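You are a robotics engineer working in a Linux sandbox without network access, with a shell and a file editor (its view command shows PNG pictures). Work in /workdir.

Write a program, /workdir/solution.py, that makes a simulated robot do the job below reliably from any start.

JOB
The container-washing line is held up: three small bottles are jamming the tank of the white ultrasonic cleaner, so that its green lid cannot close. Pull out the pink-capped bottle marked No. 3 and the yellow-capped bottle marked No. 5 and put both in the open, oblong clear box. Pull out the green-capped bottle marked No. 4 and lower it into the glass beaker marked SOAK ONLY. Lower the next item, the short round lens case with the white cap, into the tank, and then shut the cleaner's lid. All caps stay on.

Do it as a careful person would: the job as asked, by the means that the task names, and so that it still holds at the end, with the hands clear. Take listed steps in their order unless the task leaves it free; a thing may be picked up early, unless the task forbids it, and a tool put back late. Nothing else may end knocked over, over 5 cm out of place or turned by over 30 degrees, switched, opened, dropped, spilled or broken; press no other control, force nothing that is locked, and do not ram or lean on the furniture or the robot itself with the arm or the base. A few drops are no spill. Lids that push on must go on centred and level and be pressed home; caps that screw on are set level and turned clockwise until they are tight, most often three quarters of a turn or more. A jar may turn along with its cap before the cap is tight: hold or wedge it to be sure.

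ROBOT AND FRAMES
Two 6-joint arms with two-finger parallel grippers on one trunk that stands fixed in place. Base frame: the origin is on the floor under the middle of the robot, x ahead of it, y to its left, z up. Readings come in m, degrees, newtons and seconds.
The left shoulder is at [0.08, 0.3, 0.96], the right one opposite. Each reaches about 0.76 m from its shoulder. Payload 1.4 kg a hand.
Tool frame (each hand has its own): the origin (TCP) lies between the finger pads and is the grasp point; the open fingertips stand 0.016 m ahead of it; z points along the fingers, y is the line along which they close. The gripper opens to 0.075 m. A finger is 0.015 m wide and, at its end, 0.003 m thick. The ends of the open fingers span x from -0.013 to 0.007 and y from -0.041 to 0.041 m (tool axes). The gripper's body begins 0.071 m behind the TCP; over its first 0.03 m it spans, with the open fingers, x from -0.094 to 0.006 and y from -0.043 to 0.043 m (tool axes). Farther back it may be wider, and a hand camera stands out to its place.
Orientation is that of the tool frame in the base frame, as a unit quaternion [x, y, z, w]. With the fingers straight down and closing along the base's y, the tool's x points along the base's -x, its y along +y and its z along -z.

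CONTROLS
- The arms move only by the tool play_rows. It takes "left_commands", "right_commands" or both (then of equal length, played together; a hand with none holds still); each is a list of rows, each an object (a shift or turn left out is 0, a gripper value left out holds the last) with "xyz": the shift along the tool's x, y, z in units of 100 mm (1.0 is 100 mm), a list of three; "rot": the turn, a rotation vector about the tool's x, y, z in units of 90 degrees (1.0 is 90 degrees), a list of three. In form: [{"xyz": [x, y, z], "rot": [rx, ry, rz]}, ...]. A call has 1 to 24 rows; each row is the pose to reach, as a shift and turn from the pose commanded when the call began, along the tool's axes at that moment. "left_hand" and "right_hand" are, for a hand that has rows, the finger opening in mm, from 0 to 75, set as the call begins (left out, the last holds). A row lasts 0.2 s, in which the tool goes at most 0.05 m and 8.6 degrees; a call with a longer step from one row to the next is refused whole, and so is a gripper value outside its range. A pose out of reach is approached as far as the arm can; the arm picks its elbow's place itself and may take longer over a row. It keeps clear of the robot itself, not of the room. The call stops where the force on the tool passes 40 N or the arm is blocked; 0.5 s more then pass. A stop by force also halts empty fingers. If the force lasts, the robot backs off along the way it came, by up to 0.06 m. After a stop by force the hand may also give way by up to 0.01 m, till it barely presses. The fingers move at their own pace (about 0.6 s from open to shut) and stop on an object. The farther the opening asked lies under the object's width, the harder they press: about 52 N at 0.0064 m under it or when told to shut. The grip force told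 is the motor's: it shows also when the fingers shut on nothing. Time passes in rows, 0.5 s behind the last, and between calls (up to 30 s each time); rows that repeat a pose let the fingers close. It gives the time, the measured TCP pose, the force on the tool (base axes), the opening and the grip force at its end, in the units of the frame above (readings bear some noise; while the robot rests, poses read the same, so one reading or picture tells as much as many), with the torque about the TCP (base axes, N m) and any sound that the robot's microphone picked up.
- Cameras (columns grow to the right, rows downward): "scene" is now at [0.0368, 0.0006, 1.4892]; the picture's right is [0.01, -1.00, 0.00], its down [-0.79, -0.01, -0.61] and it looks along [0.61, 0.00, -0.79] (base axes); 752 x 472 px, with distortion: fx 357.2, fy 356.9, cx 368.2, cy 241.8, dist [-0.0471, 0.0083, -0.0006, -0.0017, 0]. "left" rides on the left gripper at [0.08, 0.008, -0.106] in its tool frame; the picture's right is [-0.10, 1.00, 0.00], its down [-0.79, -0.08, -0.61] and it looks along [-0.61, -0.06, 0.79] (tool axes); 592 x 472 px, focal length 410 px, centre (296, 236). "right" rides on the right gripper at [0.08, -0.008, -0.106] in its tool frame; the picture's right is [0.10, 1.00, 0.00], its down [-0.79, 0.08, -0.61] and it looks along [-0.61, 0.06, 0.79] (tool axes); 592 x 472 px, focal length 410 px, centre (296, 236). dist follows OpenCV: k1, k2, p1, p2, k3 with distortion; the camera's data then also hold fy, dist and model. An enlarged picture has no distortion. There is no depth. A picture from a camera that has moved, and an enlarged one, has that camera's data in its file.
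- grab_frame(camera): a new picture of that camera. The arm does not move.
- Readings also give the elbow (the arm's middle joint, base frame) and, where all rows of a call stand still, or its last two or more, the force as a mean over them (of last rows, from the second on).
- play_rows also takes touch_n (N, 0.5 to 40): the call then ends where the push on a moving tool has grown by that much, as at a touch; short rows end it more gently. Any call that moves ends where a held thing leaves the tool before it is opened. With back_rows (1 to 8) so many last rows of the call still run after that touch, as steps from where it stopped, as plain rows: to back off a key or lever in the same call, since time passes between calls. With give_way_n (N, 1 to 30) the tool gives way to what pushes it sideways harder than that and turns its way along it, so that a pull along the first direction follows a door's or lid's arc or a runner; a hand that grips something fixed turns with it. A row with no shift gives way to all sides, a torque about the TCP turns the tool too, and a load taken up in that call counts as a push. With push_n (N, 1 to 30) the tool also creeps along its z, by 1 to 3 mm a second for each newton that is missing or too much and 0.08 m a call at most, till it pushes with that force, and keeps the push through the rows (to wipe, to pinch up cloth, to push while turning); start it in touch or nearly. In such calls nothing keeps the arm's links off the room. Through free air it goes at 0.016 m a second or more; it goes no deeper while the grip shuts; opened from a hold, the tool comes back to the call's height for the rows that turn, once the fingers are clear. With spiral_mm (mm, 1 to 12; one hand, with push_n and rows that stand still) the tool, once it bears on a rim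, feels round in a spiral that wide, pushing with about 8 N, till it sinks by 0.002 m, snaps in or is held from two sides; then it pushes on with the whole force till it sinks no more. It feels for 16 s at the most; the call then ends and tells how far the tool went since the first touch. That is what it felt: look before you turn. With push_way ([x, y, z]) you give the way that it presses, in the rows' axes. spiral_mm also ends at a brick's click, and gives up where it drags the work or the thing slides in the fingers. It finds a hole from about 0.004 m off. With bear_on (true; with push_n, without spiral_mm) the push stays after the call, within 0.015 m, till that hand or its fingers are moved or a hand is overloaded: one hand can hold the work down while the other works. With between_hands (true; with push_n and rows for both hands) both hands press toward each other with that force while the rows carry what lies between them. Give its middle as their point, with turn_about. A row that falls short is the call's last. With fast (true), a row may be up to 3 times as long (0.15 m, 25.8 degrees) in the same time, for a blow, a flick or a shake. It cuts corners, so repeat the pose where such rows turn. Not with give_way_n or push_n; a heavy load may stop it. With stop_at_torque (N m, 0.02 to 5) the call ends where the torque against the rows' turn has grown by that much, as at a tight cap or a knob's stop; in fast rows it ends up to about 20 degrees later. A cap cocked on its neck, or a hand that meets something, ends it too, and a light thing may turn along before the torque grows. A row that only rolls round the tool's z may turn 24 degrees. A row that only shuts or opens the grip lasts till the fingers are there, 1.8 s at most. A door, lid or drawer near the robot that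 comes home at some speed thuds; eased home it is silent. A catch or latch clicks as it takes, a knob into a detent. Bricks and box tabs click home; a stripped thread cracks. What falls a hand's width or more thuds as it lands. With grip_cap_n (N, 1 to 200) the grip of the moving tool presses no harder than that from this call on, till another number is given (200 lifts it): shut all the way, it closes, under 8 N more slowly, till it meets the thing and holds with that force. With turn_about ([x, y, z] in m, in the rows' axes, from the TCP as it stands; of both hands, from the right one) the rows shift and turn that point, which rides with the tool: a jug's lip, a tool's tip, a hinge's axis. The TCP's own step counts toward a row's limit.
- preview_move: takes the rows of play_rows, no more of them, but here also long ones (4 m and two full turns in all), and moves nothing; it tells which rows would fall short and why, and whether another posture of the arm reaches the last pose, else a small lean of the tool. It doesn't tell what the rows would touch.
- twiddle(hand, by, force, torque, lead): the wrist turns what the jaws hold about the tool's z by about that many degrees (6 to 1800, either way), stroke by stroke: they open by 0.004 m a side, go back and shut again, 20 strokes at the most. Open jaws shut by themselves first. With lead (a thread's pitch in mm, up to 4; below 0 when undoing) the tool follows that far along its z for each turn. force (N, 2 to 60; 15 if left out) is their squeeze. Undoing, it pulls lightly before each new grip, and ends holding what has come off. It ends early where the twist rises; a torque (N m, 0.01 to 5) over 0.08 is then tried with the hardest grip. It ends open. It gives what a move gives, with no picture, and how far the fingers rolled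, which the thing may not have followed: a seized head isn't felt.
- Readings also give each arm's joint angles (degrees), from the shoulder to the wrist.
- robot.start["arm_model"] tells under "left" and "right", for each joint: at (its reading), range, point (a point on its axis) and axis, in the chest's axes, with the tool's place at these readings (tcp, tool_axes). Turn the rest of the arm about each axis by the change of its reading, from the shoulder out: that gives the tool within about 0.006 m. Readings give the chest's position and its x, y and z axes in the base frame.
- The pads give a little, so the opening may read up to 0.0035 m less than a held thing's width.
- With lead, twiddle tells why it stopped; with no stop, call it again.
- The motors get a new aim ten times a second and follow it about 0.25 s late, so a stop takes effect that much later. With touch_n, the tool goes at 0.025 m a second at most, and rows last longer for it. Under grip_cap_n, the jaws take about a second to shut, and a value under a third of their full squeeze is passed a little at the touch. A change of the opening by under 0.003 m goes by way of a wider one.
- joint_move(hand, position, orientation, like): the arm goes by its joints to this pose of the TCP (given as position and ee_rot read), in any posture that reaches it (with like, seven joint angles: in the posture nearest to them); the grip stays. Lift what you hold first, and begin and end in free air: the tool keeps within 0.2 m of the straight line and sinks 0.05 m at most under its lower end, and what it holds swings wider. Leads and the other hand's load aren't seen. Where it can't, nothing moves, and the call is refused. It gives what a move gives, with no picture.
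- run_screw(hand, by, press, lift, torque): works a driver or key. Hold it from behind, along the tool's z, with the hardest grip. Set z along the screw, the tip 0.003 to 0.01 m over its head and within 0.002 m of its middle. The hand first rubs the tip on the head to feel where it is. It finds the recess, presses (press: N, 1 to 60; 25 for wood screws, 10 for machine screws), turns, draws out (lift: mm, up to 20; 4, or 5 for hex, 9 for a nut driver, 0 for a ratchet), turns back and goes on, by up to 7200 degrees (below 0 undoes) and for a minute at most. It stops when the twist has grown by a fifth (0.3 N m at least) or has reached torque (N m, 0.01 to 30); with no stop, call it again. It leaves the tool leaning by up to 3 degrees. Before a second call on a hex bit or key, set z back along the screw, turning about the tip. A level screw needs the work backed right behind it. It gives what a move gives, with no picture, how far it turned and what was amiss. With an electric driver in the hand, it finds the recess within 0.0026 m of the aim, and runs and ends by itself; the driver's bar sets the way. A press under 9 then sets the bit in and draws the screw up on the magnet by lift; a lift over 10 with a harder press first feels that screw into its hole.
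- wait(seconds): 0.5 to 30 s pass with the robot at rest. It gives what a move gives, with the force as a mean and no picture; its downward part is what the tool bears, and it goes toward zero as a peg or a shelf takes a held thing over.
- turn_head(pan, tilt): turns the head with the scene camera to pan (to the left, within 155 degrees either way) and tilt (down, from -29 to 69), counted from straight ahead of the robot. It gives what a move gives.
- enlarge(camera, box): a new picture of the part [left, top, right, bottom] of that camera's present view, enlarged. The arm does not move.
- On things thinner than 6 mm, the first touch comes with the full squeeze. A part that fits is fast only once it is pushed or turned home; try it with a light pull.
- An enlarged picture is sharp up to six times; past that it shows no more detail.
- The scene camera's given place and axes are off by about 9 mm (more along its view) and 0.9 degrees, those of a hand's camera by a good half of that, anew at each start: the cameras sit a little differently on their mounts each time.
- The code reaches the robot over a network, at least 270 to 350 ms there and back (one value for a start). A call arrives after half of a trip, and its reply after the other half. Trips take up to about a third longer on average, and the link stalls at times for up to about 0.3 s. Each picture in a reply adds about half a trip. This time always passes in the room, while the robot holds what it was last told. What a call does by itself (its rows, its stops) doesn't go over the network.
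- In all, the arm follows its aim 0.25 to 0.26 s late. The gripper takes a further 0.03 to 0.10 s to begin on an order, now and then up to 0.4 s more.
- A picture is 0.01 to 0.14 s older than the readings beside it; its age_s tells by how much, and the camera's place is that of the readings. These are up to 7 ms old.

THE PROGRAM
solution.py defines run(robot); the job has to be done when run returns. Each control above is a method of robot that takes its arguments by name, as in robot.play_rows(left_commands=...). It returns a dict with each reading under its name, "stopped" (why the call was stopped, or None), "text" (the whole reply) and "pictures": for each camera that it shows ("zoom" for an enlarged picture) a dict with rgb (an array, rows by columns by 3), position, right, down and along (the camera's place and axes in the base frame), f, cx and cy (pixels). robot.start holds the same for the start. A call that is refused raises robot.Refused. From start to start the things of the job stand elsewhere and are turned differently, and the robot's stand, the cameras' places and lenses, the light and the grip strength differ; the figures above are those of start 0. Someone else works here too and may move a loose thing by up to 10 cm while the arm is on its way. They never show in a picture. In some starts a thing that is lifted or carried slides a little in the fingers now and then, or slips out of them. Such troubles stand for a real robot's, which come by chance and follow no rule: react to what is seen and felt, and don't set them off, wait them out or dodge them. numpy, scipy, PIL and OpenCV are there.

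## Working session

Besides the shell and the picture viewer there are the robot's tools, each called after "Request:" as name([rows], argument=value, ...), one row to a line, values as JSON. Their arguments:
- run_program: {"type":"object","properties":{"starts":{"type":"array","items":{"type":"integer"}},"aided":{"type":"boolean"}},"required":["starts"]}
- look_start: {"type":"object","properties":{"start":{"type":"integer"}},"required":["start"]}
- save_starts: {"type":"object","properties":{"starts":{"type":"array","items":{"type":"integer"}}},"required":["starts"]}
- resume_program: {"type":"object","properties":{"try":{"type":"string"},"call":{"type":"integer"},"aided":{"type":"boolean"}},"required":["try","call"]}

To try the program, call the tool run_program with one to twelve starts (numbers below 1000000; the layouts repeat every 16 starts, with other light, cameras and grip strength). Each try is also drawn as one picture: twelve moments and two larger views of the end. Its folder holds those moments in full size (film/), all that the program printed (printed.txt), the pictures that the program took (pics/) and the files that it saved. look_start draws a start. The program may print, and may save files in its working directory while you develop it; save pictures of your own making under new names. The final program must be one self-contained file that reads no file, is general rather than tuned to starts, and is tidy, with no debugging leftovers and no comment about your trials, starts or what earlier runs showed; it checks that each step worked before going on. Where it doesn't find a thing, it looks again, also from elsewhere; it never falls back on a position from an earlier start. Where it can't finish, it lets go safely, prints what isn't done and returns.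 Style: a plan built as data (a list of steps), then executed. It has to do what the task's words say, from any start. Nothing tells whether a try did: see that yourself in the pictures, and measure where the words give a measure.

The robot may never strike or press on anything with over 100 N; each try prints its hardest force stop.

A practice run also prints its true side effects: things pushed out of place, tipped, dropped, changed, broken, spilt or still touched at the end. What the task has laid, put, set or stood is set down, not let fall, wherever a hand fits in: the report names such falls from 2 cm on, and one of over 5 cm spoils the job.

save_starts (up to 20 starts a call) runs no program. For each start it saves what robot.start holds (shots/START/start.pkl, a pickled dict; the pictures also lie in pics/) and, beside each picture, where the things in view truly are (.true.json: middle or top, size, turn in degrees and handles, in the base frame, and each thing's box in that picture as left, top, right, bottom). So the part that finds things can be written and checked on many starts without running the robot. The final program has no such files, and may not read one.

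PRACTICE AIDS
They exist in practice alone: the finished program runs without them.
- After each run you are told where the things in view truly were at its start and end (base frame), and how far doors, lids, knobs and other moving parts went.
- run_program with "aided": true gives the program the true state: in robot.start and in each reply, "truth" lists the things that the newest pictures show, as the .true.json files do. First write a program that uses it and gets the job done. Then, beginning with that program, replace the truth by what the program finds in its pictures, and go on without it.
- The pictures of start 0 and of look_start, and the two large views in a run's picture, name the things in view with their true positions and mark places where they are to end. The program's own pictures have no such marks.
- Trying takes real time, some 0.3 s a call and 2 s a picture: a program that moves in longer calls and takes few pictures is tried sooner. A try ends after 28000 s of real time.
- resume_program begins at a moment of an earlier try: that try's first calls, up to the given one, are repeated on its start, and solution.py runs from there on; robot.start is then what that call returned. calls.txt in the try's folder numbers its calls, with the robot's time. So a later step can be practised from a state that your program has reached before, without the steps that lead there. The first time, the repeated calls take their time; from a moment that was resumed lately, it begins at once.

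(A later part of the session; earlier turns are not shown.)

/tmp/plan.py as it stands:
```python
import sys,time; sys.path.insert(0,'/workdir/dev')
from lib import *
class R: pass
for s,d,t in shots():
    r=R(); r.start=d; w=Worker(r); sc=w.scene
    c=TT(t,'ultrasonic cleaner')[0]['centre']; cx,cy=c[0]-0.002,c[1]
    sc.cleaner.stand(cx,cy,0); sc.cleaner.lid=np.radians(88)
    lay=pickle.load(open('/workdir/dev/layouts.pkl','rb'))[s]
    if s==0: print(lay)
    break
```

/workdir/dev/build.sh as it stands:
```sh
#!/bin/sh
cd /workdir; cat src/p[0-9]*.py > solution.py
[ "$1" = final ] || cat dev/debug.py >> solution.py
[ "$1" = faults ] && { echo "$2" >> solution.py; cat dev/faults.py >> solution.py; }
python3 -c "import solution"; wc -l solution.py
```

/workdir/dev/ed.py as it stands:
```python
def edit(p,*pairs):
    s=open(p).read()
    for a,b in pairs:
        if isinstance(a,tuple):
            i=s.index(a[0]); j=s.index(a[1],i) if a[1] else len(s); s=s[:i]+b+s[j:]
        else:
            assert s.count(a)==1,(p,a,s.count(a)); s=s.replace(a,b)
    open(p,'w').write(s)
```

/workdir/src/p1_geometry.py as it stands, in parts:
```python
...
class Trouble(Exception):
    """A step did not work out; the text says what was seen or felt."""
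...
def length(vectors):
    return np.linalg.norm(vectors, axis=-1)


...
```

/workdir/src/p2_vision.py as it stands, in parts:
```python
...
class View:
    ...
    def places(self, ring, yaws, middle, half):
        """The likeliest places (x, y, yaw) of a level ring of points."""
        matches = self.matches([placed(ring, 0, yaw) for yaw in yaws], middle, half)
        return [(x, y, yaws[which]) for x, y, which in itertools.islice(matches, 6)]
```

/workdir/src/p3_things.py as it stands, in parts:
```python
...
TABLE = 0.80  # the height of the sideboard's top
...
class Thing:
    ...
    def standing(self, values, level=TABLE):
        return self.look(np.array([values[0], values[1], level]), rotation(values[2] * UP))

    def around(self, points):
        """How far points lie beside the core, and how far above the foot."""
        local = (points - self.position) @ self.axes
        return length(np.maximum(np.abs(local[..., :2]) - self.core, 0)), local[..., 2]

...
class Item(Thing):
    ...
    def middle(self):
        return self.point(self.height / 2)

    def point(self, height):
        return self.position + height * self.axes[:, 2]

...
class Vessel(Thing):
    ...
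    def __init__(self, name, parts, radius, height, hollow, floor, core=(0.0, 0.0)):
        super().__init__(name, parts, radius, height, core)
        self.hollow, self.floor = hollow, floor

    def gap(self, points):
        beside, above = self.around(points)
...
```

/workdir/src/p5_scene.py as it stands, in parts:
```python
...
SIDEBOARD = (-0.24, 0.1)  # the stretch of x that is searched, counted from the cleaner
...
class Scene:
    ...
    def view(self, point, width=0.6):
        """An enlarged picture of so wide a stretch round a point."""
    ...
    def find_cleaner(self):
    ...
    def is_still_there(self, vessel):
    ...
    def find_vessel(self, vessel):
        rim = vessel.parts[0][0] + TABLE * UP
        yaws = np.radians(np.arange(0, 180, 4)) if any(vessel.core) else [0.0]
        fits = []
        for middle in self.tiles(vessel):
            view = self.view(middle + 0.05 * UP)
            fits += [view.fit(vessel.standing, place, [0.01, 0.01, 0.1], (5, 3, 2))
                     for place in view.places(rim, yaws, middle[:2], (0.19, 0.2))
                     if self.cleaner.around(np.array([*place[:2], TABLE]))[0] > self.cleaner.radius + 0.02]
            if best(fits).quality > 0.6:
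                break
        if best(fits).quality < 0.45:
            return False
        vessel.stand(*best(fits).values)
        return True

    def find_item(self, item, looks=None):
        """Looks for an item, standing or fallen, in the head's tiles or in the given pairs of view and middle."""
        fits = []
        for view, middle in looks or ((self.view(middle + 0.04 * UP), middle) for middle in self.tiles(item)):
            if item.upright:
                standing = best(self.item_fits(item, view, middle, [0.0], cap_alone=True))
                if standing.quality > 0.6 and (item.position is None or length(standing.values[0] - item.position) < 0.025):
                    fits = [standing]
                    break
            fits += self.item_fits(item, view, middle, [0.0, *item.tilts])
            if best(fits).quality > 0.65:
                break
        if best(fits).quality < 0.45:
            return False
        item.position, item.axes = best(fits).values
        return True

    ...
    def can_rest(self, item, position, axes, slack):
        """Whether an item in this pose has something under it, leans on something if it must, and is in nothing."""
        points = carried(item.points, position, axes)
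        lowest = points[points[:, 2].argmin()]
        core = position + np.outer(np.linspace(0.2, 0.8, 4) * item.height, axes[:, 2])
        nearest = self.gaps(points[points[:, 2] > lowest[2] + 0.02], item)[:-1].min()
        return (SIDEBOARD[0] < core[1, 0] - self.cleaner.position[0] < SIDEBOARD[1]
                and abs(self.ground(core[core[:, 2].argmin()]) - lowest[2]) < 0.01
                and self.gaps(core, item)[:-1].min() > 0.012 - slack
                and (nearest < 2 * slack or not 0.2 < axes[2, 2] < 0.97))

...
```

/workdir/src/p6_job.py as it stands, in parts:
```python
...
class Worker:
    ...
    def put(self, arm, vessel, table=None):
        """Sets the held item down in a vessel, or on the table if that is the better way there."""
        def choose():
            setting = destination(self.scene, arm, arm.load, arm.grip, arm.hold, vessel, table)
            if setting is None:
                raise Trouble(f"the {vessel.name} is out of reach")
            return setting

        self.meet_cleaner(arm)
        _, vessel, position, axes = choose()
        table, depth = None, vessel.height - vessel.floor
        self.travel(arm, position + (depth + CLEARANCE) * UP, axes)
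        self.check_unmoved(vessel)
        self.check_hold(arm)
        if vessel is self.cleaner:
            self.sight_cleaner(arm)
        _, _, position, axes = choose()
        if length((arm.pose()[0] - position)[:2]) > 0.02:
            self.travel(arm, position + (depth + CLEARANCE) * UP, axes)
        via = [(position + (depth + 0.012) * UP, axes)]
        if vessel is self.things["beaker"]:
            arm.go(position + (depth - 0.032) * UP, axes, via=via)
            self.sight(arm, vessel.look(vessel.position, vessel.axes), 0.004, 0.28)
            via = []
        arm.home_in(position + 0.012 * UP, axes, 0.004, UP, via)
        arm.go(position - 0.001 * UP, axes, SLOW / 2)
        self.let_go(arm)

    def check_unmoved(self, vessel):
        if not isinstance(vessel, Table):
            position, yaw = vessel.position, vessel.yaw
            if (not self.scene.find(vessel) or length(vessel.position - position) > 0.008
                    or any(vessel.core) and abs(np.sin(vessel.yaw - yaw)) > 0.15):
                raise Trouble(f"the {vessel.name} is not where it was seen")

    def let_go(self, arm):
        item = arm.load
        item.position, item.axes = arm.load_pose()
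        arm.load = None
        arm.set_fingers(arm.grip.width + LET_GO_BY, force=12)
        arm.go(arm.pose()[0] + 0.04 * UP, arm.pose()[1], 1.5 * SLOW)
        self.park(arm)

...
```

View /tmp/m.png

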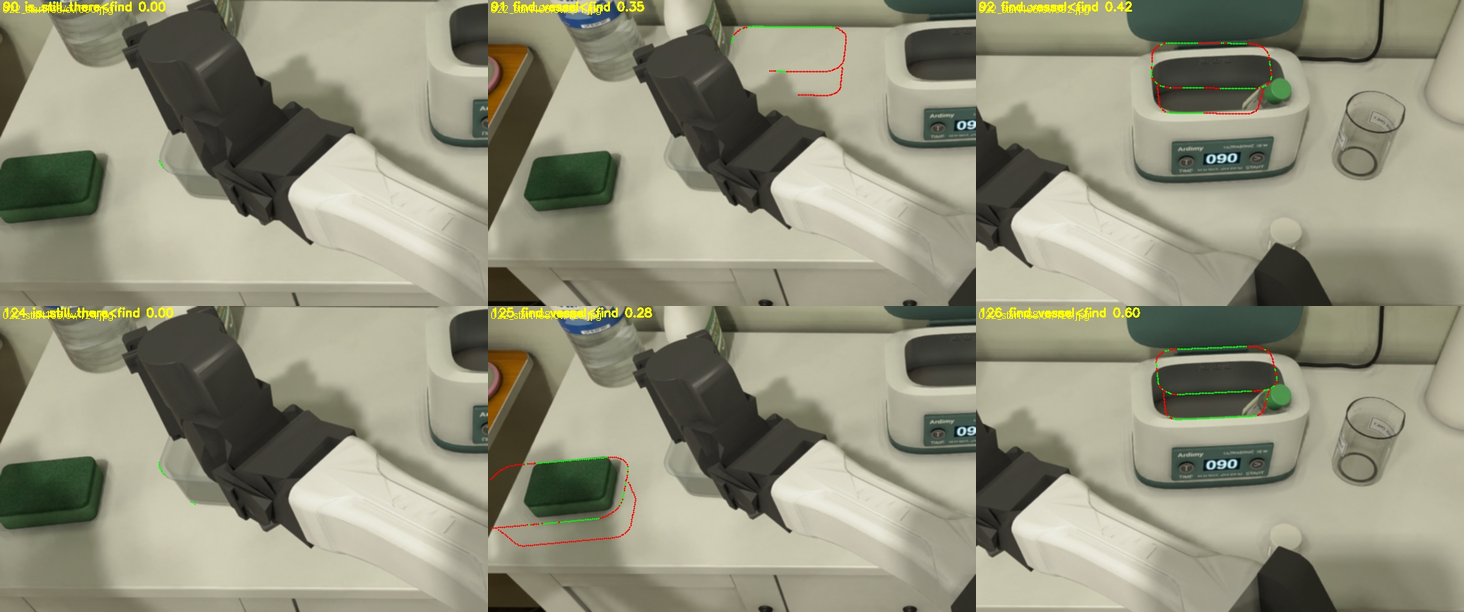

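```bash
cd /workdir && cat > /tmp/e.py <<'EOF'
import sys; sys.path.insert(0,'dev')
from ed import edit
edit('src/p3_things.py',
('''        self.hollow, self.floor = hollow, floor
''','''        self.hollow, self.floor = hollow, floor
        self.missed_at = np.zeros(3)  # where it last failed to show under a hand
'''))
edit('src/p5_scene.py',
('''                     for place in view.places(rim, yaws, middle[:2], (0.19, 0.2))
                     if self.cleaner.around(np.array([*place[:2], TABLE]))[0] > self.cleaner.radius + 0.02]
''','''                     for place in view.places(rim, yaws, middle[:2], (0.19, 0.2)) if self.can_stand(vessel, place)]
'''),
('''    def find_item(self, item, looks=None):''','''    def on_sideboard(self, point):
        return SIDEBOARD[0] < point[0] - self.cleaner.position[0] < SIDEBOARD[1]

    def can_stand(self, vessel, place):
        rim = vessel.standing(place)[0][0]
        return self.on_sideboard(place) and self.cleaner.around(rim)[0].min() > self.cleaner.radius - 0.012

    def find_item(self, item, looks=None):'''),
('''        return (SIDEBOARD[0] < core[1, 0] - self.cleaner.position[0] < SIDEBOARD[1]
''','''        return (self.on_sideboard(core[1])
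'''))
edit('src/p6_job.py',
(('    def check_unmoved','    def let_go'),'''    def check_unmoved(self, vessel):
        """Looks at a vessel once more; one that was found again where it had failed to show is only hidden by the arm."""
        position, yaw = vessel.position, vessel.yaw
        if self.scene.find_cleaner() if vessel is self.cleaner else self.scene.is_still_there(vessel):
            moved = length(vessel.position - position) > 0.008 or any(vessel.core) and abs(np.sin(vessel.yaw - yaw)) > 0.15
        else:
            moved, vessel.missed_at = length(position - vessel.missed_at) > 0.008, position
        if moved:
            raise Trouble(f"the {vessel.name} is not where it was seen")

'''),
('''        self.check_unmoved(vessel)
''','''        if not isinstance(vessel, Table):
            self.check_unmoved(vessel)
'''))
EOF
python3 /tmp/e.py && dev/build.sh && cat dev/fallen.py && cat dev/plan.py | head -40
```

```text
1609 solution.py
import sys,time; sys.path.insert(0,'/workdir/dev')
from plan import *
def fallen(w,n,rng,where):
    sc=w.scene; it=sc.things[n]; c=sc.cleaner
    for _ in range(20000):
        if where=='tank':
            v=[*(c.position[:2]+rng.uniform(-1,1,2)*[0.04,0.075]),rng.uniform(0,6.28),np.pi/2]; lvl=TABLE+c.floor
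        elif where=='lean':
            v=[*(c.position[:2]+rng.uniform(-1,1,2)*[0.05,0.085]),rng.uniform(0,6.28),rng.uniform(0.3,0.9)]; lvl=TABLE+c.floor
        else:
            v=[c.position[0]+rng.uniform(-0.19,0.05),c.position[1]+rng.uniform(-0.3,0.35),rng.uniform(0,6.28),np.pi/2]; lvl=TABLE
        p,R=it.resting(np.array(v),lvl); pts=carried(it.points,p,R)
        g=sc.gaps(pts[pts[:,2]>lvl+0.006],it)[:-1].min()
        if g>0 and (where!='lean' or sc.gaps(pts[(it.points[:,2]>0.045)],it)[:-1].min()<0.002) and (where!='table' or sc.vessel_at(p) is None):
            it.position,it.axes=p,R; return
def setup(s,n):
    w=world(s); T=w.scene.things; b=T['box']
    for m,o in (('pink',0.032),('yellow',-0.032)):
        if m==n: break
        T[m].stand(*(b.position+b.axes[:,0]*o)[:2],0,0.804)
    return w
def table_of(w):
    sc=w.scene; c=sc.cleaner.position
    pl=[m+d for m in sc.tiles(Thing('',[],0,0)) for d in block([-0.085,-0.05],[-0.1,-0.05,0,0.05,0.1],[0])]
    pl=[p for p in pl if sc.gaps(p+block([-0.05,0,0.05],[-0.05,0,0.05],[0.01]))[:-1].min()>0.005 and p[1]-c[1]<0.4]
    return Table(np.array(pl)) if pl else None
if __name__=='__main__':
    rng=np.random.default_rng(0)
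    for where in sys.argv[1].split(','):
        out=[]
        for k in range(int(sys.argv[2])):
            s=k%16; n=['pink','yellow','green'][k%3]; w=setup(s,n); fallen(w,n,rng,where); sc=w.scene; it=sc.things[n]; v=sc.things['beaker' if n=='green' else 'box']
            t=time.time(); tb=table_of(w); g=best_grasp(sc,it,v,tb)
            desc='%2d %s cx%.2f at %s hd %4.0f tilt %.0f'%(s,n[0],sc.cleaner.position[0],np.round(1000*(it.middle-sc.cleaner.position)[:2]),np.degrees(np.arctan2(it.axes[1,2],it.axes[0,2])),np.degrees(np.arccos(it.axes[2,2])))
            if g is None: print(desc,'NONE','%.1fs'%(time.time()-t)); out.append(0); continue
            hold=getattr(g,'hold',None) or ((it.position-g.position)@g.axes,g.axes.T@it.axes)
            st=destination(sc,g.arm,it,g.grip,hold,v,tb)
            gap=sc.gaps(carried(hand_points(getattr(g,'opening',g.grip.width+OPEN_BY)),g.position,g.axes),it).min()
            print(desc,g.arm.side[0],'%.0f'%(1000*g.grip.height),ang(g.axes),'c%.1f gap %.0f'%(g.cost,1000*gap),'open %.0f'%(1000*getattr(g,'opening',0)),st.vessel.name,'%.1fs'%(time.time()-t)); out.append(gap>-0.0005)
        print(where,np.mean(out))
import sys,time; sys.path.insert(0,'/workdir/dev')
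from lib import *
class R_: pass
LAY=pickle.load(open('/workdir/dev/layouts.pkl','rb'))
START=pickle.load(open('/workdir/shots/0/start.pkl','rb'))
def world(s):
    r=R_(); r.start=START; w=Worker(r); sc=w.scene; (cx,cy),box,bk=LAY[s]
    sc.cleaner.stand(cx,cy,0); sc.cleaner.lid=np.radians(88); T=sc.things
    T['box'].stand(box[0],box[1],np.radians(box[2])); T['beaker'].stand(*bk,0); T['timer'].stand(cx-0.13,cy-0.37,0)
    T['case'].stand(cx-0.16,cy-0.08,0)
    for n,o in (('pink',0.048),('yellow',0),('green',-0.048)): T[n].stand(cx,cy+o,0,0.862)
    return w
def ang(R): return 'y%.0f p%.0f'%(np.degrees(np.arctan2(-R[0,1],R[1,1])),np.degrees(np.arccos(-R[2,2])))
def plan(w,n,v,table=None):
    sc=w.scene; it=sc.things[n]; g=best_grasp(sc,it,sc.things[v],table)
    if g is None: return n+' NONE'
    hold=(it.position-g.position)@g.axes,g.axes.T@it.axes
    st=destination(sc,g.arm,it,g.grip,hold,sc.things[v],table)
    g1=sc.gaps(carried(hand_points(g.grip.width+OPEN_BY),g.position,g.axes),it).min()
    g2=sc.gaps(carried(hand_points(g.grip.width+LET_GO_BY),st.position,st.axes),it).min()
    it.position,it.axes=st.position+st.axes@hold[0],st.axes@hold[1]
    g3=sc.gaps(carried(lathe((it.radius,.3*it.height),(it.radius,.6*it.height)),it.position,it.axes),it).min()
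    lean=np.degrees(np.arccos(min(1,it.axes[2,2])))
    if abs(it.axes[2,2])>0.9: it.position=np.append(it.position[:2],sc.ground(it.middle)) if it.axes[2,2]>0 else it.position; it.axes=np.eye(3) if it.axes[2,2]>0 else it.axes
    return '%s %s%.0f %s c%.1f g%.0f/%.0f/%.0f l%.0f%s'%(n[0],g.arm.side[0],g.grip.height*1000,ang(g.axes),g.cost,g1*1000,g2*1000,g3*1000,lean,'' if st.vessel is sc.things[v] else ' TABLE')
if __name__=='__main__':
    for s in range(16):
        w=world(s); t=time.time()
        print('%2d'%s,' | '.join(plan(w,n,v) for n,v in (('pink','box'),('yellow','box'),('green','beaker'),('case','cleaner'))),'%.1fs'%(time.time()-t))
```

```bash
cd /workdir && python3 dev/plan.py && python3 dev/fallen.py tank 32
```

```text
 0 p l78 y-72 p58 c0.2 g18/17/17 l0 | y l78 y-64 p54 c0.2 g15/17/17 l0 | g r82 y32 p42 c1.3 g13/6/14 l4 | c l34 y-40 p42 c0.4 g17/12/12 l0 5.2s
 1 p l76 y-80 p66 c0.2 g17/17/17 l0 | y l78 y-64 p54 c0.2 g15/17/17 l0 | g r82 y32 p42 c1.3 g13/6/14 l4 | c l34 y-40 p42 c0.4 g17/12/12 l0 5.6s
 2 p l78 y-64 p66 c0.2 g15/17/17 l0 | y l78 y-64 p70 c0.3 g15/17/17 l0 | g r82 y40 p46 c1.4 g16/7/13 l8 | c r34 y24 p46 c1.0 g18/7/12 l0 4.0s
 3 p l78 y-64 p58 c0.2 g15/17/17 l0 | y l78 y-64 p62 c0.3 g15/17/17 l0 | g r82 y40 p54 c2.0 g17/4/13 l8 | c l34 y-40 p46 c1.0 g18/7/11 l4 4.5s
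 4 p l76 y-72 p58 c0.2 g13/15/17 l0 | y l78 y-72 p58 c0.2 g18/16/17 l0 | g r82 y16 p38 c1.3 g13/7/14 l4 | c r34 y32 p38 c0.6 g17/11/11 l4 6.1s
 5 p l78 y-64 p66 c0.2 g15/16/17 l0 | y l78 y-64 p70 c0.3 g15/16/17 l0 | g r82 y40 p46 c1.4 g16/7/13 l8 | c r34 y24 p46 c1.0 g18/7/12 l0 4.2s
 6 p l78 y-64 p62 c0.2 g15/17/17 l0 | y l78 y-64 p66 c0.3 g15/17/17 l0 | g r82 y40 p50 c1.7 g16/6/13 l8 | c r34 y24 p54 c1.3 g14/5/11 l4 3.8s
 7 p l76 y-80 p66 c0.2 g17/17/17 l0 | y l76 y-72 p58 c0.2 g13/17/17 l0 | g r82 y16 p38 c1.3 g13/7/14 l4 | c r34 y32 p38 c0.6 g17/11/11 l4 6.3s
 8 p l78 y-64 p66 c0.3 g15/17/17 l0 | y l78 y-64 p70 c0.3 g15/17/17 l0 | g r82 y40 p46 c1.4 g16/7/13 l8 | c r34 y24 p46 c1.0 g18/7/12 l0 3.1s
 9 p l78 y-64 p62 c0.2 g15/17/17 l0 | y l78 y-64 p66 c0.3 g15/17/17 l0 | g r82 y40 p50 c1.7 g16/6/13 l8 | c r34 y24 p54 c1.3 g14/5/11 l4 3.3s
10 p l78 y-64 p62 c0.2 g15/17/17 l0 | y l78 y-64 p66 c0.3 g15/16/17 l0 | g r82 y40 p50 c1.7 g16/6/13 l8 | c r34 y24 p54 c1.3 g14/5/11 l4 3.8s
11 p l78 y-64 p62 c0.2 g15/16/17 l0 | y l78 y-64 p66 c0.3 g15/16/17 l0 | g r82 y40 p50 c1.7 g16/6/13 l8 | c r34 y8 p54 c1.4 g14/5/11 l4 4.2s
12 p l78 y-64 p62 c0.2 g15/17/17 l0 | y l78 y-64 p66 c0.3 g15/17/17 l0 | g r82 y40 p50 c1.7 g16/6/13 l8 | c r34 y24 p54 c1.3 g14/5/11 l4 3.7s
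13 p l78 y-64 p66 c0.3 g15/17/17 l0 | y l78 y-64 p70 c0.3 g15/17/17 l0 | g r82 y40 p46 c1.4 g16/7/13 l8 | c r34 y-24 p46 c1.0 g18/7/12 l0 3.9s
14 p l78 y-64 p62 c0.2 g15/17/17 l0 | y l78 y-64 p66 c0.3 g15/17/17 l0 | g r82 y40 p50 c1.7 g16/6/13 l8 | c r34 y24 p54 c1.3 g14/5/11 l4 3.3s
15 p l78 y-64 p58 c0.2 g15/16/17 l0 | y l78 y-64 p62 c0.3 g15/16/17 l0 | g r82 y40 p54 c2.0 g17/4/13 l8 | c l34 y-40 p46 c1.0 g18/7/11 l4 3.9s
 0 p cx0.60 at [38. 43.] hd -164 tilt 90 NONE 0.9s
 1 y cx0.60 at [ 4. 47.] hd    1 tilt 90 NONE 0.8s
 2 g cx0.65 at [-47. -17.] hd   10 tilt 90 r 78 y10 p39 c8.1 gap -0 open 37 sideboard 1.0s
 3 p cx0.65 at [-19.  14.] hd   81 tilt 90 NONE 1.2s
 4 y cx0.60 at [-0. 29.] hd   50 tilt 90 NONE 1.1s
 5 g cx0.65 at [-3. -7.] hd   -7 tilt 90 r 78 y8 p49 c7.9 gap 2 open 44 sideboard 1.2s
 6 p cx0.65 at [11. 77.] hd -115 tilt 90 NONE 1.1s
 7 y cx0.60 at [  9. -36.] hd  103 tilt 90 NONE 1.3s
 8 g cx0.65 at [31. 79.] hd -116 tilt 90 NONE 1.0s
 9 p cx0.65 at [ 1. 50.] hd   17 tilt 90 NONE 0.7s
10 y cx0.65 at [-6. 17.] hd   78 tilt 90 NONE 1.2s
11 g cx0.65 at [-40.  13.] hd   -5 tilt 90 NONE 0.8s
12 p cx0.65 at [24. 19.] hd   93 tilt 90 NONE 1.1s
13 y cx0.65 at [-15.  24.] hd   97 tilt 90 NONE 1.2s
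14 g cx0.65 at [ -5. -72.] hd  101 tilt 90 NONE 1.2s
15 p cx0.65 at [-4. 15.] hd   67 tilt 90 NONE 1.1s
 0 y cx0.60 at [ 0. 44.] hd   27 tilt 90 NONE 0.9s
 1 g cx0.60 at [-37.  48.] hd    5 tilt 90 l 78 y5 p43 c8.2 gap -0 open 37 sideboard 1.2s
 2 p cx0.65 at [-21.  12.] hd   98 tilt 90 NONE 1.2s
 3 y cx0.65 at [-29.  21.] hd   93 tilt 90 NONE 1.2s
 4 g cx0.60 at [-22.  72.] hd  -87 tilt 90 NONE 1.4s
 5 p cx0.65 at [25.  9.] hd   87 tilt 90 NONE 1.0s
 6 y cx0.65 at [42. 66.] hd -152 tilt 90 NONE 0.8s
 7 g cx0.60 at [-11.  25.] hd   65 tilt 90 NONE 1.3s
 8 p cx0.65 at [-16.  71.] hd  -85 tilt 90 NONE 1.2s
 9 y cx0.65 at [15. 12.] hd  -67 tilt 90 NONE 1.0s
10 g cx0.65 at [-36.  21.] hd    5 tilt 90 NONE 0.8s
11 p cx0.65 at [-14.  -3.] hd -115 tilt 90 NONE 1.2s
12 y cx0.65 at [-5.  9.] hd  145 tilt 90 NONE 1.0s
13 g cx0.65 at [ 6. 33.] hd  -65 tilt 90 NONE 1.0s
14 p cx0.65 at [12. 71.] hd -104 tilt 90 NONE 1.1s
15 y cx0.65 at [-41.  36.] hd  -23 tilt 90 NONE 0.9s
tank 0.09375
```

Request:
run_program(starts=[194,195,203,205,206,207,196,200])

```text
start 194: the program ran to its end; ended at 393 s after 203 calls; force stops 0; side effects: none; picture: runs/023_start194/film.png
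truly, at the start (base frame, m): travel bottle middle [0.65, -0.012, 0.902], turned -90.0 degrees; travel box middle [0.506, 0.2, 0.83], turned -109.0 degrees; travel bottle middle [0.65, -0.06, 0.902], turned -90.0 degrees; travel bottle middle [0.65, -0.108, 0.902], turned -90.0 degrees; soaking beaker middle [0.521, -0.248, 0.847], turned 44.0 degrees; lens case middle [0.49, -0.14, 0.818], turned -90.0 degrees; ultrasonic cleaner middle [0.652, -0.06, 0.859], turned -90.0 degrees; ultrasonic cleaner lid middle [0.717, -0.06, 0.99], turned to 88.0 degrees (shut 0.0, open 105.0); dial middle [0.52, -0.43, 0.848], turned to 0.0 degrees (shut 0.0, open 355.0); lens case cap middle [0.49, -0.14, 0.833], turned -90.0 degrees; kitchen timer middle [0.52, -0.43, 0.817], turned -90.0 degrees; sponge middle [0.52, 0.44, 0.816]; ultrasonic cleaner start key middle [0.582, -0.104, 0.853], slid to -0.0 (shut 0.0, open 0.002); travel bottle cap middle [0.65, -0.108, 0.935], turned -90.0 degrees; ultrasonic cleaner time key middle [0.582, -0.016, 0.853], slid to -0.0 (shut 0.0, open 0.002); spray bottle trigger middle [0.713, 0.32, 1.025], turned to -0.0 degrees (shut 0.0, open 20.0)
truly, at the end (base frame, m): travel bottle middle [0.518, 0.235, 0.844], turned -34.0 degrees; travel box middle [0.506, 0.2, 0.83], turned -109.0 degrees; travel bottle middle [0.497, 0.172, 0.844], turned -59.0 degrees; travel bottle middle [0.524, -0.247, 0.844], turned -98.0 degrees; soaking beaker middle [0.521, -0.248, 0.847], turned 43.0 degrees; ultrasonic cleaner middle [0.652, -0.06, 0.859], turned -90.0 degrees; ultrasonic cleaner lid middle [0.65, -0.06, 0.924], turned to -0.0 degrees (shut 0.0, open 105.0); dial middle [0.52, -0.43, 0.848], turned to 0.0 degrees (shut 0.0, open 355.0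); sponge middle [0.52, 0.44, 0.816]; kitchen timer middle [0.52, -0.43, 0.817], turned -90.0 degrees; travel bottle cap middle [0.524, -0.247, 0.877], turned -98.0 degrees; travel bottle cap middle [0.518, 0.235, 0.877], turned -34.0 degrees; travel bottle cap middle [0.497, 0.172, 0.877], turned -59.0 degrees; kitchen scale middle [0.465, 0.745, 0.759], turned -90.0 degrees
truly, parts that move: ultrasonic cleaner lid turns from 0 (shut) to 105 (open) degrees: 88 at the start, -0 to 88 on the way, -0 at the end; dial turns from 0 (shut) to 355 (open) degrees: 0 at the start, 0 to 0 on the way, 0 at the end; ultrasonic cleaner start key slides from 0 (shut) to 2 (open) mm: -0 at the start, -0 to -0 on the way, -0 at the end; ultrasonic cleaner time key slides from 0 (shut) to 2 (open) mm: -0 at the start, -0 to -0 on the way, -0 at the end; spray bottle trigger turns from 0 (shut) to 20 (open) degrees: -0 at the start, -0 to -0 on the way, -0 at the end; kitchen scale tare button slides from 0 (shut) to 2 (open) mm: -0 at the start, -0 to -0 on the way, -0 at the end; top sideboard drawer slides from 0 (shut) to 308 (open) mm: 0 at the start, 0 to 0 on the way, 0 at the end
Trouble (put the yellow-capped bottle No. 5 in the clear box): the left hand stays 11 mm from its goal
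The job is done.

start 195: the program ran to its end; ended at 339 s after 179 calls; force stops 0; side effects: none; picture: runs/023_start195/film.png
truly, at the start (base frame, m): travel bottle middle [0.65, 0.088, 0.902], turned -90.0 degrees; travel box middle [0.556, 0.274, 0.83], turned 14.0 degrees; travel bottle middle [0.65, 0.04, 0.902], turned -90.0 degrees; travel bottle middle [0.65, -0.008, 0.902], turned -90.0 degrees; soaking beaker middle [0.495, -0.147, 0.847], turned 76.0 degrees; ultrasonic cleaner middle [0.652, 0.04, 0.859], turned -90.0 degrees; ultrasonic cleaner lid middle [0.717, 0.04, 0.99], turned to 88.0 degrees (shut 0.0, open 105.0); dial middle [0.52, -0.33, 0.848], turned to 0.0 degrees (shut 0.0, open 355.0); kitchen timer middle [0.52, -0.33, 0.817], turned -90.0 degrees; sponge middle [0.52, 0.54, 0.816]; lens case cap middle [0.49, -0.04, 0.833], turned -90.0 degrees; ultrasonic cleaner time key middle [0.582, 0.084, 0.853], slid to -0.0 (shut 0.0, open 0.002); travel bottle cap middle [0.65, 0.088, 0.935], turned -90.0 degrees; ultrasonic cleaner start key middle [0.582, -0.004, 0.853], slid to -0.0 (shut 0.0, open 0.002); kitchen roll middle [0.75, -0.33, 0.915], turned -90.0 degrees; top sideboard drawer middle [0.561, 0.11, 0.631], slid to 0.0 (shut 0.0, open 0.308)
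truly, at the end (base frame, m): travel bottle middle [0.587, 0.277, 0.844], turned -44.0 degrees; travel box middle [0.556, 0.274, 0.83], turned 14.0 degrees; travel bottle middle [0.541, 0.264, 0.844], turned -35.0 degrees; travel bottle middle [0.493, -0.148, 0.844], turned -107.0 degrees; soaking beaker middle [0.495, -0.147, 0.847], turned 76.0 degrees; ultrasonic cleaner middle [0.652, 0.04, 0.859], turned -90.0 degrees; ultrasonic cleaner lid middle [0.65, 0.04, 0.924], turned to -0.0 degrees (shut 0.0, open 105.0); dial middle [0.52, -0.33, 0.848], turned to 0.0 degrees (shut 0.0, open 355.0); kitchen timer middle [0.52, -0.33, 0.817], turned -90.0 degrees; travel bottle cap middle [0.541, 0.264, 0.877], turned -35.0 degrees; sponge middle [0.52, 0.54, 0.816]; travel bottle cap middle [0.587, 0.277, 0.877], turned -44.0 degrees; travel bottle cap middle [0.493, -0.148, 0.877], turned -107.0 degrees; spray bottle trigger middle [0.713, 0.42, 1.025], turned to -0.0 degrees (shut 0.0, open 20.0)
truly, parts that move: ultrasonic cleaner lid turns from 0 (shut) to 105 (open) degrees: 88 at the start, -0 to 88 on the way, -0 at the end; dial turns from 0 (shut) to 355 (open) degrees: 0 at the start, 0 to 0 on the way, 0 at the end; ultrasonic cleaner time key slides from 0 (shut) to 2 (open) mm: -0 at the start, -0 to -0 on the way, -0 at the end; ultrasonic cleaner start key slides from 0 (shut) to 2 (open) mm: -0 at the start, -0 to -0 on the way, -0 at the end; top sideboard drawer slides from 0 (shut) to 308 (open) mm: 0 at the start, 0 to 0 on the way, 0 at the end; spray bottle trigger turns from 0 (shut) to 20 (open) degrees: -0 at the start, -0 to -0 on the way, -0 at the end
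The job is done.

start 203: the program ran to its end; ended at 352 s after 184 calls; force stops 0; side effects: none; picture: runs/023_start203/film.png
truly, at the start (base frame, m): travel bottle middle [0.65, 0.038, 0.902], turned -90.0 degrees; travel box middle [0.689, 0.256, 0.83], turned 169.0 degrees; travel bottle middle [0.65, -0.01, 0.902], turned -90.0 degrees; travel bottle middle [0.65, -0.058, 0.902], turned -90.0 degrees; soaking beaker middle [0.482, -0.194, 0.847], turned -145.0 degrees; ultrasonic cleaner middle [0.652, -0.01, 0.859], turned -90.0 degrees; ultrasonic cleaner lid middle [0.717, -0.01, 0.99], turned to 88.0 degrees (shut 0.0, open 105.0); dial middle [0.52, -0.38, 0.848], turned to 0.0 degrees (shut 0.0, open 355.0); kitchen timer middle [0.52, -0.38, 0.817], turned -90.0 degrees; sponge middle [0.52, 0.49, 0.816]; lens case cap middle [0.49, -0.09, 0.833], turned -90.0 degrees; ultrasonic cleaner start key middle [0.582, -0.054, 0.853], slid to -0.0 (shut 0.0, open 0.002); ultrasonic cleaner time key middle [0.582, 0.034, 0.853], slid to -0.0 (shut 0.0, open 0.002); spray bottle trigger middle [0.713, 0.37, 1.025], turned to -0.0 degrees (shut 0.0, open 20.0); travel bottle cap middle [0.65, -0.058, 0.935], turned -90.0 degrees; kitchen roll middle [0.75, -0.38, 0.915], turned -90.0 degrees
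truly, at the end (base frame, m): travel bottle middle [0.719, 0.244, 0.844], turned -15.0 degrees; travel box middle [0.689, 0.256, 0.83], turned 169.0 degrees; travel bottle middle [0.669, 0.255, 0.844], turned -26.0 degrees; travel bottle middle [0.478, -0.197, 0.844], turned -107.0 degrees; soaking beaker middle [0.482, -0.194, 0.847], turned -145.0 degrees; ultrasonic cleaner middle [0.652, -0.01, 0.859], turned -90.0 degrees; ultrasonic cleaner lid middle [0.65, -0.01, 0.924], turned to -0.0 degrees (shut 0.0, open 105.0); dial middle [0.52, -0.38, 0.848], turned to 0.0 degrees (shut 0.0, open 355.0); kitchen timer middle [0.52, -0.38, 0.817], turned -90.0 degrees; sponge middle [0.52, 0.49, 0.816]; travel bottle cap middle [0.478, -0.197, 0.877], turned -107.0 degrees; spray bottle trigger middle [0.713, 0.37, 1.025], turned to -0.0 degrees (shut 0.0, open 20.0); travel bottle cap middle [0.669, 0.255, 0.877], turned -26.0 degrees
truly, parts that move: ultrasonic cleaner lid turns from 0 (shut) to 105 (open) degrees: 88 at the start, -0 to 88 on the way, -0 at the end; dial turns from 0 (shut) to 355 (open) degrees: 0 at the start, 0 to 0 on the way, 0 at the end; ultrasonic cleaner start key slides from 0 (shut) to 2 (open) mm: -0 at the start, -0 to -0 on the way, -0 at the end; ultrasonic cleaner time key slides from 0 (shut) to 2 (open) mm: -0 at the start, -0 to -0 on the way, -0 at the end; spray bottle trigger turns from 0 (shut) to 20 (open) degrees: -0 at the start, -0 to -0 on the way, -0 at the end; top sideboard drawer slides from 0 (shut) to 308 (open) mm: 0 at the start, 0 to 0 on the way, 0 at the end
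The job is done.

start 205: the program ran to its end; ended at 328 s after 175 calls; force stops 0; side effects: none; picture: runs/023_start205/film.png
truly, at the start (base frame, m): travel bottle middle [0.65, -0.012, 0.902], turned -90.0 degrees; travel box middle [0.634, 0.164, 0.83], turned -97.0 degrees; travel bottle middle [0.65, -0.06, 0.902], turned -90.0 degrees; travel bottle middle [0.65, -0.108, 0.902], turned -90.0 degrees; soaking beaker middle [0.464, -0.223, 0.847], turned 39.0 degrees; lens case middle [0.49, -0.14, 0.818], turned -90.0 degrees; ultrasonic cleaner middle [0.652, -0.06, 0.859], turned -90.0 degrees; ultrasonic cleaner lid middle [0.717, -0.06, 0.99], turned to 88.0 degrees (shut 0.0, open 105.0); dial middle [0.52, -0.43, 0.848], turned to 0.0 degrees (shut 0.0, open 355.0); kitchen timer middle [0.52, -0.43, 0.817], turned -90.0 degrees; lens case cap middle [0.49, -0.14, 0.833], turned -90.0 degrees; sponge middle [0.52, 0.44, 0.816]; ultrasonic cleaner start key middle [0.582, -0.104, 0.853], slid to -0.0 (shut 0.0, open 0.002); travel bottle cap middle [0.65, -0.108, 0.935], turned -90.0 degrees; ultrasonic cleaner time key middle [0.582, -0.016, 0.853], slid to -0.0 (shut 0.0, open 0.002); spray bottle trigger middle [0.713, 0.32, 1.025], turned to -0.0 degrees (shut 0.0, open 20.0)
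truly, at the end (base frame, m): travel bottle middle [0.627, 0.133, 0.844], turned -43.0 degrees; travel box middle [0.634, 0.164, 0.83], turned -97.0 degrees; travel bottle middle [0.63, 0.193, 0.844], turned -35.0 degrees; travel bottle middle [0.465, -0.222, 0.844], turned -120.0 degrees; soaking beaker middle [0.464, -0.223, 0.847], turned 39.0 degrees; ultrasonic cleaner middle [0.651, -0.06, 0.859], turned -90.0 degrees; ultrasonic cleaner lid middle [0.65, -0.06, 0.924], turned to -0.0 degrees (shut 0.0, open 105.0); dial middle [0.52, -0.43, 0.848], turned to 0.0 degrees (shut 0.0, open 355.0); travel bottle cap middle [0.465, -0.222, 0.877], turned -120.0 degrees; kitchen timer middle [0.52, -0.43, 0.817], turned -90.0 degrees; sponge middle [0.52, 0.44, 0.816]; travel bottle cap middle [0.63, 0.193, 0.877], turned -35.0 degrees; spray bottle trigger middle [0.713, 0.32, 1.025], turned to -0.0 degrees (shut 0.0, open 20.0)
truly, parts that move: ultrasonic cleaner lid turns from 0 (shut) to 105 (open) degrees: 88 at the start, -0 to 88 on the way, -0 at the end; dial turns from 0 (shut) to 355 (open) degrees: 0 at the start, 0 to 0 on the way, 0 at the end; ultrasonic cleaner start key slides from 0 (shut) to 2 (open) mm: -0 at the start, -0 to -0 on the way, -0 at the end; ultrasonic cleaner time key slides from 0 (shut) to 2 (open) mm: -0 at the start, -0 to -0 on the way, -0 at the end; spray bottle trigger turns from 0 (shut) to 20 (open) degrees: -0 at the start, -0 to -0 on the way, -0 at the end; top sideboard drawer slides from 0 (shut) to 308 (open) mm: 0 at the start, 0 to 0 on the way, 0 at the end
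The job is done.

start 206: the program ran to its end; ended at 345 s after 179 calls; force stops 0; side effects: none; picture: runs/023_start206/film.png
truly, at the start (base frame, m): travel bottle middle [0.65, 0.038, 0.902], turned -90.0 degrees; travel box middle [0.525, 0.196, 0.83], turned -150.0 degrees; travel bottle middle [0.65, -0.01, 0.902], turned -90.0 degrees; travel bottle middle [0.65, -0.058, 0.902], turned -90.0 degrees; soaking beaker middle [0.62, -0.34, 0.847], turned 104.0 degrees; ultrasonic cleaner middle [0.652, -0.01, 0.859], turned -90.0 degrees; ultrasonic cleaner lid middle [0.717, -0.01, 0.99], turned to 88.0 degrees (shut 0.0, open 105.0); dial middle [0.52, -0.38, 0.848], turned to 0.0 degrees (shut 0.0, open 355.0); kitchen timer middle [0.52, -0.38, 0.817], turned -90.0 degrees; lens case cap middle [0.49, -0.09, 0.833], turned -90.0 degrees; sponge middle [0.52, 0.49, 0.816]; ultrasonic cleaner start key middle [0.582, -0.054, 0.853], slid to -0.0 (shut 0.0, open 0.002); ultrasonic cleaner time key middle [0.582, 0.034, 0.853], slid to -0.0 (shut 0.0, open 0.002); spray bottle trigger middle [0.713, 0.37, 1.025], turned to -0.0 degrees (shut 0.0, open 20.0); travel bottle cap middle [0.65, -0.058, 0.935], turned -90.0 degrees; spray bottle middle [0.75, 0.37, 0.935], turned 0.0 degrees
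truly, at the end (base frame, m): travel bottle middle [0.547, 0.209, 0.844], turned -34.0 degrees; travel box middle [0.525, 0.196, 0.83], turned -150.0 degrees; travel bottle middle [0.497, 0.18, 0.844], turned -33.0 degrees; soaking beaker middle [0.62, -0.338, 0.847], turned 103.0 degrees; ultrasonic cleaner middle [0.652, -0.01, 0.859], turned -90.0 degrees; ultrasonic cleaner lid middle [0.65, -0.01, 0.924], turned to -0.0 degrees (shut 0.0, open 105.0); dial middle [0.52, -0.38, 0.848], turned to 0.0 degrees (shut 0.0, open 355.0); kitchen timer middle [0.52, -0.38, 0.817], turned -90.0 degrees; sponge middle [0.52, 0.49, 0.816]; travel bottle cap middle [0.497, 0.18, 0.877], turned -33.0 degrees; travel bottle cap middle [0.547, 0.209, 0.877], turned -34.0 degrees; travel bottle cap middle [0.618, -0.331, 0.877], turned -144.0 degrees; spray bottle trigger middle [0.713, 0.37, 1.025], turned to -0.0 degrees (shut 0.0, open 20.0)
truly, parts that move: ultrasonic cleaner lid turns from 0 (shut) to 105 (open) degrees: 88 at the start, -0 to 88 on the way, -0 at the end; dial turns from 0 (shut) to 355 (open) degrees: 0 at the start, 0 to 0 on the way, 0 at the end; ultrasonic cleaner start key slides from 0 (shut) to 2 (open) mm: -0 at the start, -0 to -0 on the way, -0 at the end; ultrasonic cleaner time key slides from 0 (shut) to 2 (open) mm: -0 at the start, -0 to -0 on the way, -0 at the end; spray bottle trigger turns from 0 (shut) to 20 (open) degrees: -0 at the start, -0 to -0 on the way, -0 at the end; top sideboard drawer slides from 0 (shut) to 308 (open) mm: 0 at the start, 0 to 0 on the way, 0 at the end
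The job is done.

start 207: the program ran to its end; ended at 341 s after 178 calls; force stops 0; side effects: none; picture: runs/023_start207/film.png
truly, at the start (base frame, m): travel bottle middle [0.65, 0.088, 0.902], turned -90.0 degrees; travel box middle [0.487, 0.395, 0.83], turned -173.0 degrees; travel bottle middle [0.65, 0.04, 0.902], turned -90.0 degrees; travel bottle middle [0.65, -0.008, 0.902], turned -90.0 degrees; soaking beaker middle [0.496, -0.182, 0.847], turned -104.0 degrees; ultrasonic cleaner middle [0.652, 0.04, 0.859], turned -90.0 degrees; ultrasonic cleaner lid middle [0.717, 0.04, 0.99], turned to 88.0 degrees (shut 0.0, open 105.0); dial middle [0.52, -0.33, 0.848], turned to 0.0 degrees (shut 0.0, open 355.0); kitchen timer middle [0.52, -0.33, 0.817], turned -90.0 degrees; sponge middle [0.52, 0.54, 0.816]; lens case cap middle [0.49, -0.04, 0.833], turned -90.0 degrees; ultrasonic cleaner time key middle [0.582, 0.084, 0.853], slid to -0.0 (shut 0.0, open 0.002); travel bottle cap middle [0.65, 0.088, 0.935], turned -90.0 degrees; ultrasonic cleaner start key middle [0.582, -0.004, 0.853], slid to -0.0 (shut 0.0, open 0.002); kitchen roll middle [0.75, -0.33, 0.915], turned -90.0 degrees; top sideboard drawer middle [0.561, 0.11, 0.631], slid to 0.0 (shut 0.0, open 0.308)
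truly, at the end (base frame, m): travel bottle middle [0.525, 0.395, 0.844], turned -10.0 degrees; travel box middle [0.487, 0.395, 0.83], turned -173.0 degrees; travel bottle middle [0.484, 0.385, 0.844], turned -25.0 degrees; travel bottle middle [0.493, -0.185, 0.844], turned -107.0 degrees; soaking beaker middle [0.496, -0.182, 0.847], turned -104.0 degrees; ultrasonic cleaner middle [0.651, 0.04, 0.859], turned -90.0 degrees; ultrasonic cleaner lid middle [0.65, 0.04, 0.924], turned to -0.0 degrees (shut 0.0, open 105.0); travel bottle cap middle [0.484, 0.385, 0.877], turned -25.0 degrees; travel bottle cap middle [0.525, 0.395, 0.877], turned -10.0 degrees; dial middle [0.52, -0.33, 0.848], turned to 0.0 degrees (shut 0.0, open 355.0); kitchen timer middle [0.52, -0.33, 0.817], turned -90.0 degrees; sponge middle [0.52, 0.54, 0.816]; travel bottle cap middle [0.493, -0.185, 0.877], turned -107.0 degrees; spray bottle trigger middle [0.713, 0.42, 1.025], turned to -0.0 degrees (shut 0.0, open 20.0)
truly, parts that move: ultrasonic cleaner lid turns from 0 (shut) to 105 (open) degrees: 88 at the start, -0 to 88 on the way, -0 at the end; dial turns from 0 (shut) to 355 (open) degrees: 0 at the start, 0 to 0 on the way, 0 at the end; ultrasonic cleaner time key slides from 0 (shut) to 2 (open) mm: -0 at the start, -0 to -0 on the way, -0 at the end; ultrasonic cleaner start key slides from 0 (shut) to 2 (open) mm: -0 at the start, -0 to -0 on the way, -0 at the end; top sideboard drawer slides from 0 (shut) to 308 (open) mm: 0 at the start, 0 to 0 on the way, 0 at the end; spray bottle trigger turns from 0 (shut) to 20 (open) degrees: -0 at the start, -0 to -0 on the way, -0 at the end; kitchen scale tare button slides from 0 (shut) to 2 (open) mm: -0 at the start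, -0 to -0 on the way, -0 at the end
The job is done.

start 196: the program ran to its end; ended at 344 s after 180 calls; force stops 0; side effects: none; picture: runs/023_start196/film.png
truly, at the start (base frame, m): travel bottle middle [0.6, 0.038, 0.902], turned -90.0 degrees; travel box middle [0.502, 0.19, 0.83], turned 160.0 degrees; travel bottle middle [0.6, -0.01, 0.902], turned -90.0 degrees; travel bottle middle [0.6, -0.058, 0.902], turned -90.0 degrees; soaking beaker middle [0.539, -0.266, 0.847], turned -150.0 degrees; ultrasonic cleaner middle [0.602, -0.01, 0.859], turned -90.0 degrees; ultrasonic cleaner lid middle [0.667, -0.01, 0.99], turned to 88.0 degrees (shut 0.0, open 105.0); dial middle [0.47, -0.38, 0.848], turned to 0.0 degrees (shut 0.0, open 355.0); kitchen timer middle [0.47, -0.38, 0.817], turned -90.0 degrees; sponge middle [0.47, 0.49, 0.816]; lens case cap middle [0.44, -0.09, 0.833], turned -90.0 degrees; ultrasonic cleaner start key middle [0.532, -0.054, 0.853], slid to -0.0 (shut 0.0, open 0.002); ultrasonic cleaner time key middle [0.532, 0.034, 0.853], slid to -0.0 (shut 0.0, open 0.002); spray bottle trigger middle [0.663, 0.37, 1.025], turned to -0.0 degrees (shut 0.0, open 20.0); kitchen roll middle [0.7, -0.38, 0.915], turned -90.0 degrees; spray bottle middle [0.7, 0.37, 0.935], turned 0.0 degrees
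truly, at the end (base frame, m): travel bottle middle [0.527, 0.177, 0.844], turned -34.0 degrees; travel box middle [0.502, 0.19, 0.83], turned 160.0 degrees; travel bottle middle [0.475, 0.195, 0.844], turned -44.0 degrees; travel bottle middle [0.54, -0.267, 0.844], turned -100.0 degrees; soaking beaker middle [0.539, -0.267, 0.847], turned -151.0 degrees; ultrasonic cleaner middle [0.601, -0.01, 0.859], turned -89.0 degrees; ultrasonic cleaner lid middle [0.599, -0.01, 0.924], turned to -0.0 degrees (shut 0.0, open 105.0); dial middle [0.47, -0.38, 0.848], turned to 0.0 degrees (shut 0.0, open 355.0); sponge middle [0.47, 0.49, 0.816]; kitchen timer middle [0.47, -0.38, 0.817], turned -90.0 degrees; travel bottle cap middle [0.475, 0.195, 0.877], turned -44.0 degrees; travel bottle cap middle [0.54, -0.267, 0.877], turned -100.0 degrees; travel bottle cap middle [0.527, 0.177, 0.877], turned -34.0 degrees; spray bottle trigger middle [0.663, 0.37, 1.025], turned to -0.0 degrees (shut 0.0, open 20.0); kitchen scale tare button middle [0.329, 0.74, 0.769], slid to -0.0 (shut 0.0, open 0.002); large water bottle middle [0.7, 0.5, 0.956], turned -90.0 degrees
truly, parts that move: ultrasonic cleaner lid turns from 0 (shut) to 105 (open) degrees: 88 at the start, -0 to 88 on the way, -0 at the end; dial turns from 0 (shut) to 355 (open) degrees: 0 at the start, 0 to 0 on the way, 0 at the end; ultrasonic cleaner start key slides from 0 (shut) to 2 (open) mm: -0 at the start, -0 to -0 on the way, -0 at the end; ultrasonic cleaner time key slides from 0 (shut) to 2 (open) mm: -0 at the start, -0 to -0 on the way, -0 at the end; spray bottle trigger turns from 0 (shut) to 20 (open) degrees: -0 at the start, -0 to -0 on the way, -0 at the end; kitchen scale tare button slides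 from 0 (shut) to 2 (open) mm: -0 at the start, -0 to -0 on the way, -0 at the end; top sideboard drawer slides from 0 (shut) to 308 (open) mm: 0 at the start, 0 to 0 on the way, 0 at the end
The job is done.

start 200: the program ran to its end; ended at 317 s after 174 calls; force stops 0; side effects: none; picture: runs/023_start200/film.png
truly, at the start (base frame, m): travel bottle middle [0.65, -0.012, 0.902], turned -90.0 degrees; travel box middle [0.548, 0.231, 0.83], turned -94.0 degrees; travel bottle middle [0.65, -0.06, 0.902], turned -90.0 degrees; travel bottle middle [0.65, -0.108, 0.902], turned -90.0 degrees; soaking beaker middle [0.629, -0.258, 0.847], turned 101.0 degrees; lens case middle [0.49, -0.14, 0.818], turned -90.0 degrees; ultrasonic cleaner middle [0.652, -0.06, 0.859], turned -90.0 degrees; ultrasonic cleaner lid middle [0.717, -0.06, 0.99], turned to 88.0 degrees (shut 0.0, open 105.0); dial middle [0.52, -0.43, 0.848], turned to 0.0 degrees (shut 0.0, open 355.0); kitchen timer middle [0.52, -0.43, 0.817], turned -90.0 degrees; lens case cap middle [0.49, -0.14, 0.833], turned -90.0 degrees; sponge middle [0.52, 0.44, 0.816]; ultrasonic cleaner start key middle [0.582, -0.104, 0.853], slid to -0.0 (shut 0.0, open 0.002); travel bottle cap middle [0.65, -0.108, 0.935], turned -90.0 degrees; ultrasonic cleaner time key middle [0.582, -0.016, 0.853], slid to -0.0 (shut 0.0, open 0.002); spray bottle trigger middle [0.713, 0.32, 1.025], turned to -0.0 degrees (shut 0.0, open 20.0)
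truly, at the end (base frame, m): travel bottle middle [0.542, 0.199, 0.844], turned -33.0 degrees; travel box middle [0.548, 0.231, 0.83], turned -94.0 degrees; travel bottle middle [0.543, 0.26, 0.844], turned -34.0 degrees; soaking beaker middle [0.629, -0.258, 0.847], turned 101.0 degrees; ultrasonic cleaner middle [0.652, -0.06, 0.859], turned -90.0 degrees; ultrasonic cleaner lid middle [0.65, -0.06, 0.924], turned to -0.0 degrees (shut 0.0, open 105.0); dial middle [0.52, -0.43, 0.848], turned to 0.0 degrees (shut 0.0, open 355.0); sponge middle [0.52, 0.44, 0.816]; kitchen timer middle [0.52, -0.43, 0.817], turned -90.0 degrees; travel bottle cap middle [0.543, 0.26, 0.877], turned -34.0 degrees; travel bottle cap middle [0.542, 0.199, 0.877], turned -33.0 degrees; travel bottle cap middle [0.627, -0.257, 0.877], turned -99.0 degrees; kitchen scale middle [0.465, 0.745, 0.759], turned -90.0 degrees
truly, parts that move: ultrasonic cleaner lid turns from 0 (shut) to 105 (open) degrees: 88 at the start, -0 to 88 on the way, -0 at the end; dial turns from 0 (shut) to 355 (open) degrees: 0 at the start, 0 to 0 on the way, 0 at the end; ultrasonic cleaner start key slides from 0 (shut) to 2 (open) mm: -0 at the start, -0 to -0 on the way, -0 at the end; ultrasonic cleaner time key slides from 0 (shut) to 2 (open) mm: -0 at the start, -0 to -0 on the way, -0 at the end; spray bottle trigger turns from 0 (shut) to 20 (open) degrees: -0 at the start, -0 to -0 on the way, -0 at the end; top sideboard drawer slides from 0 (shut) to 308 (open) mm: 0 at the start, 0 to 0 on the way, 0 at the end
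The job is done.
```

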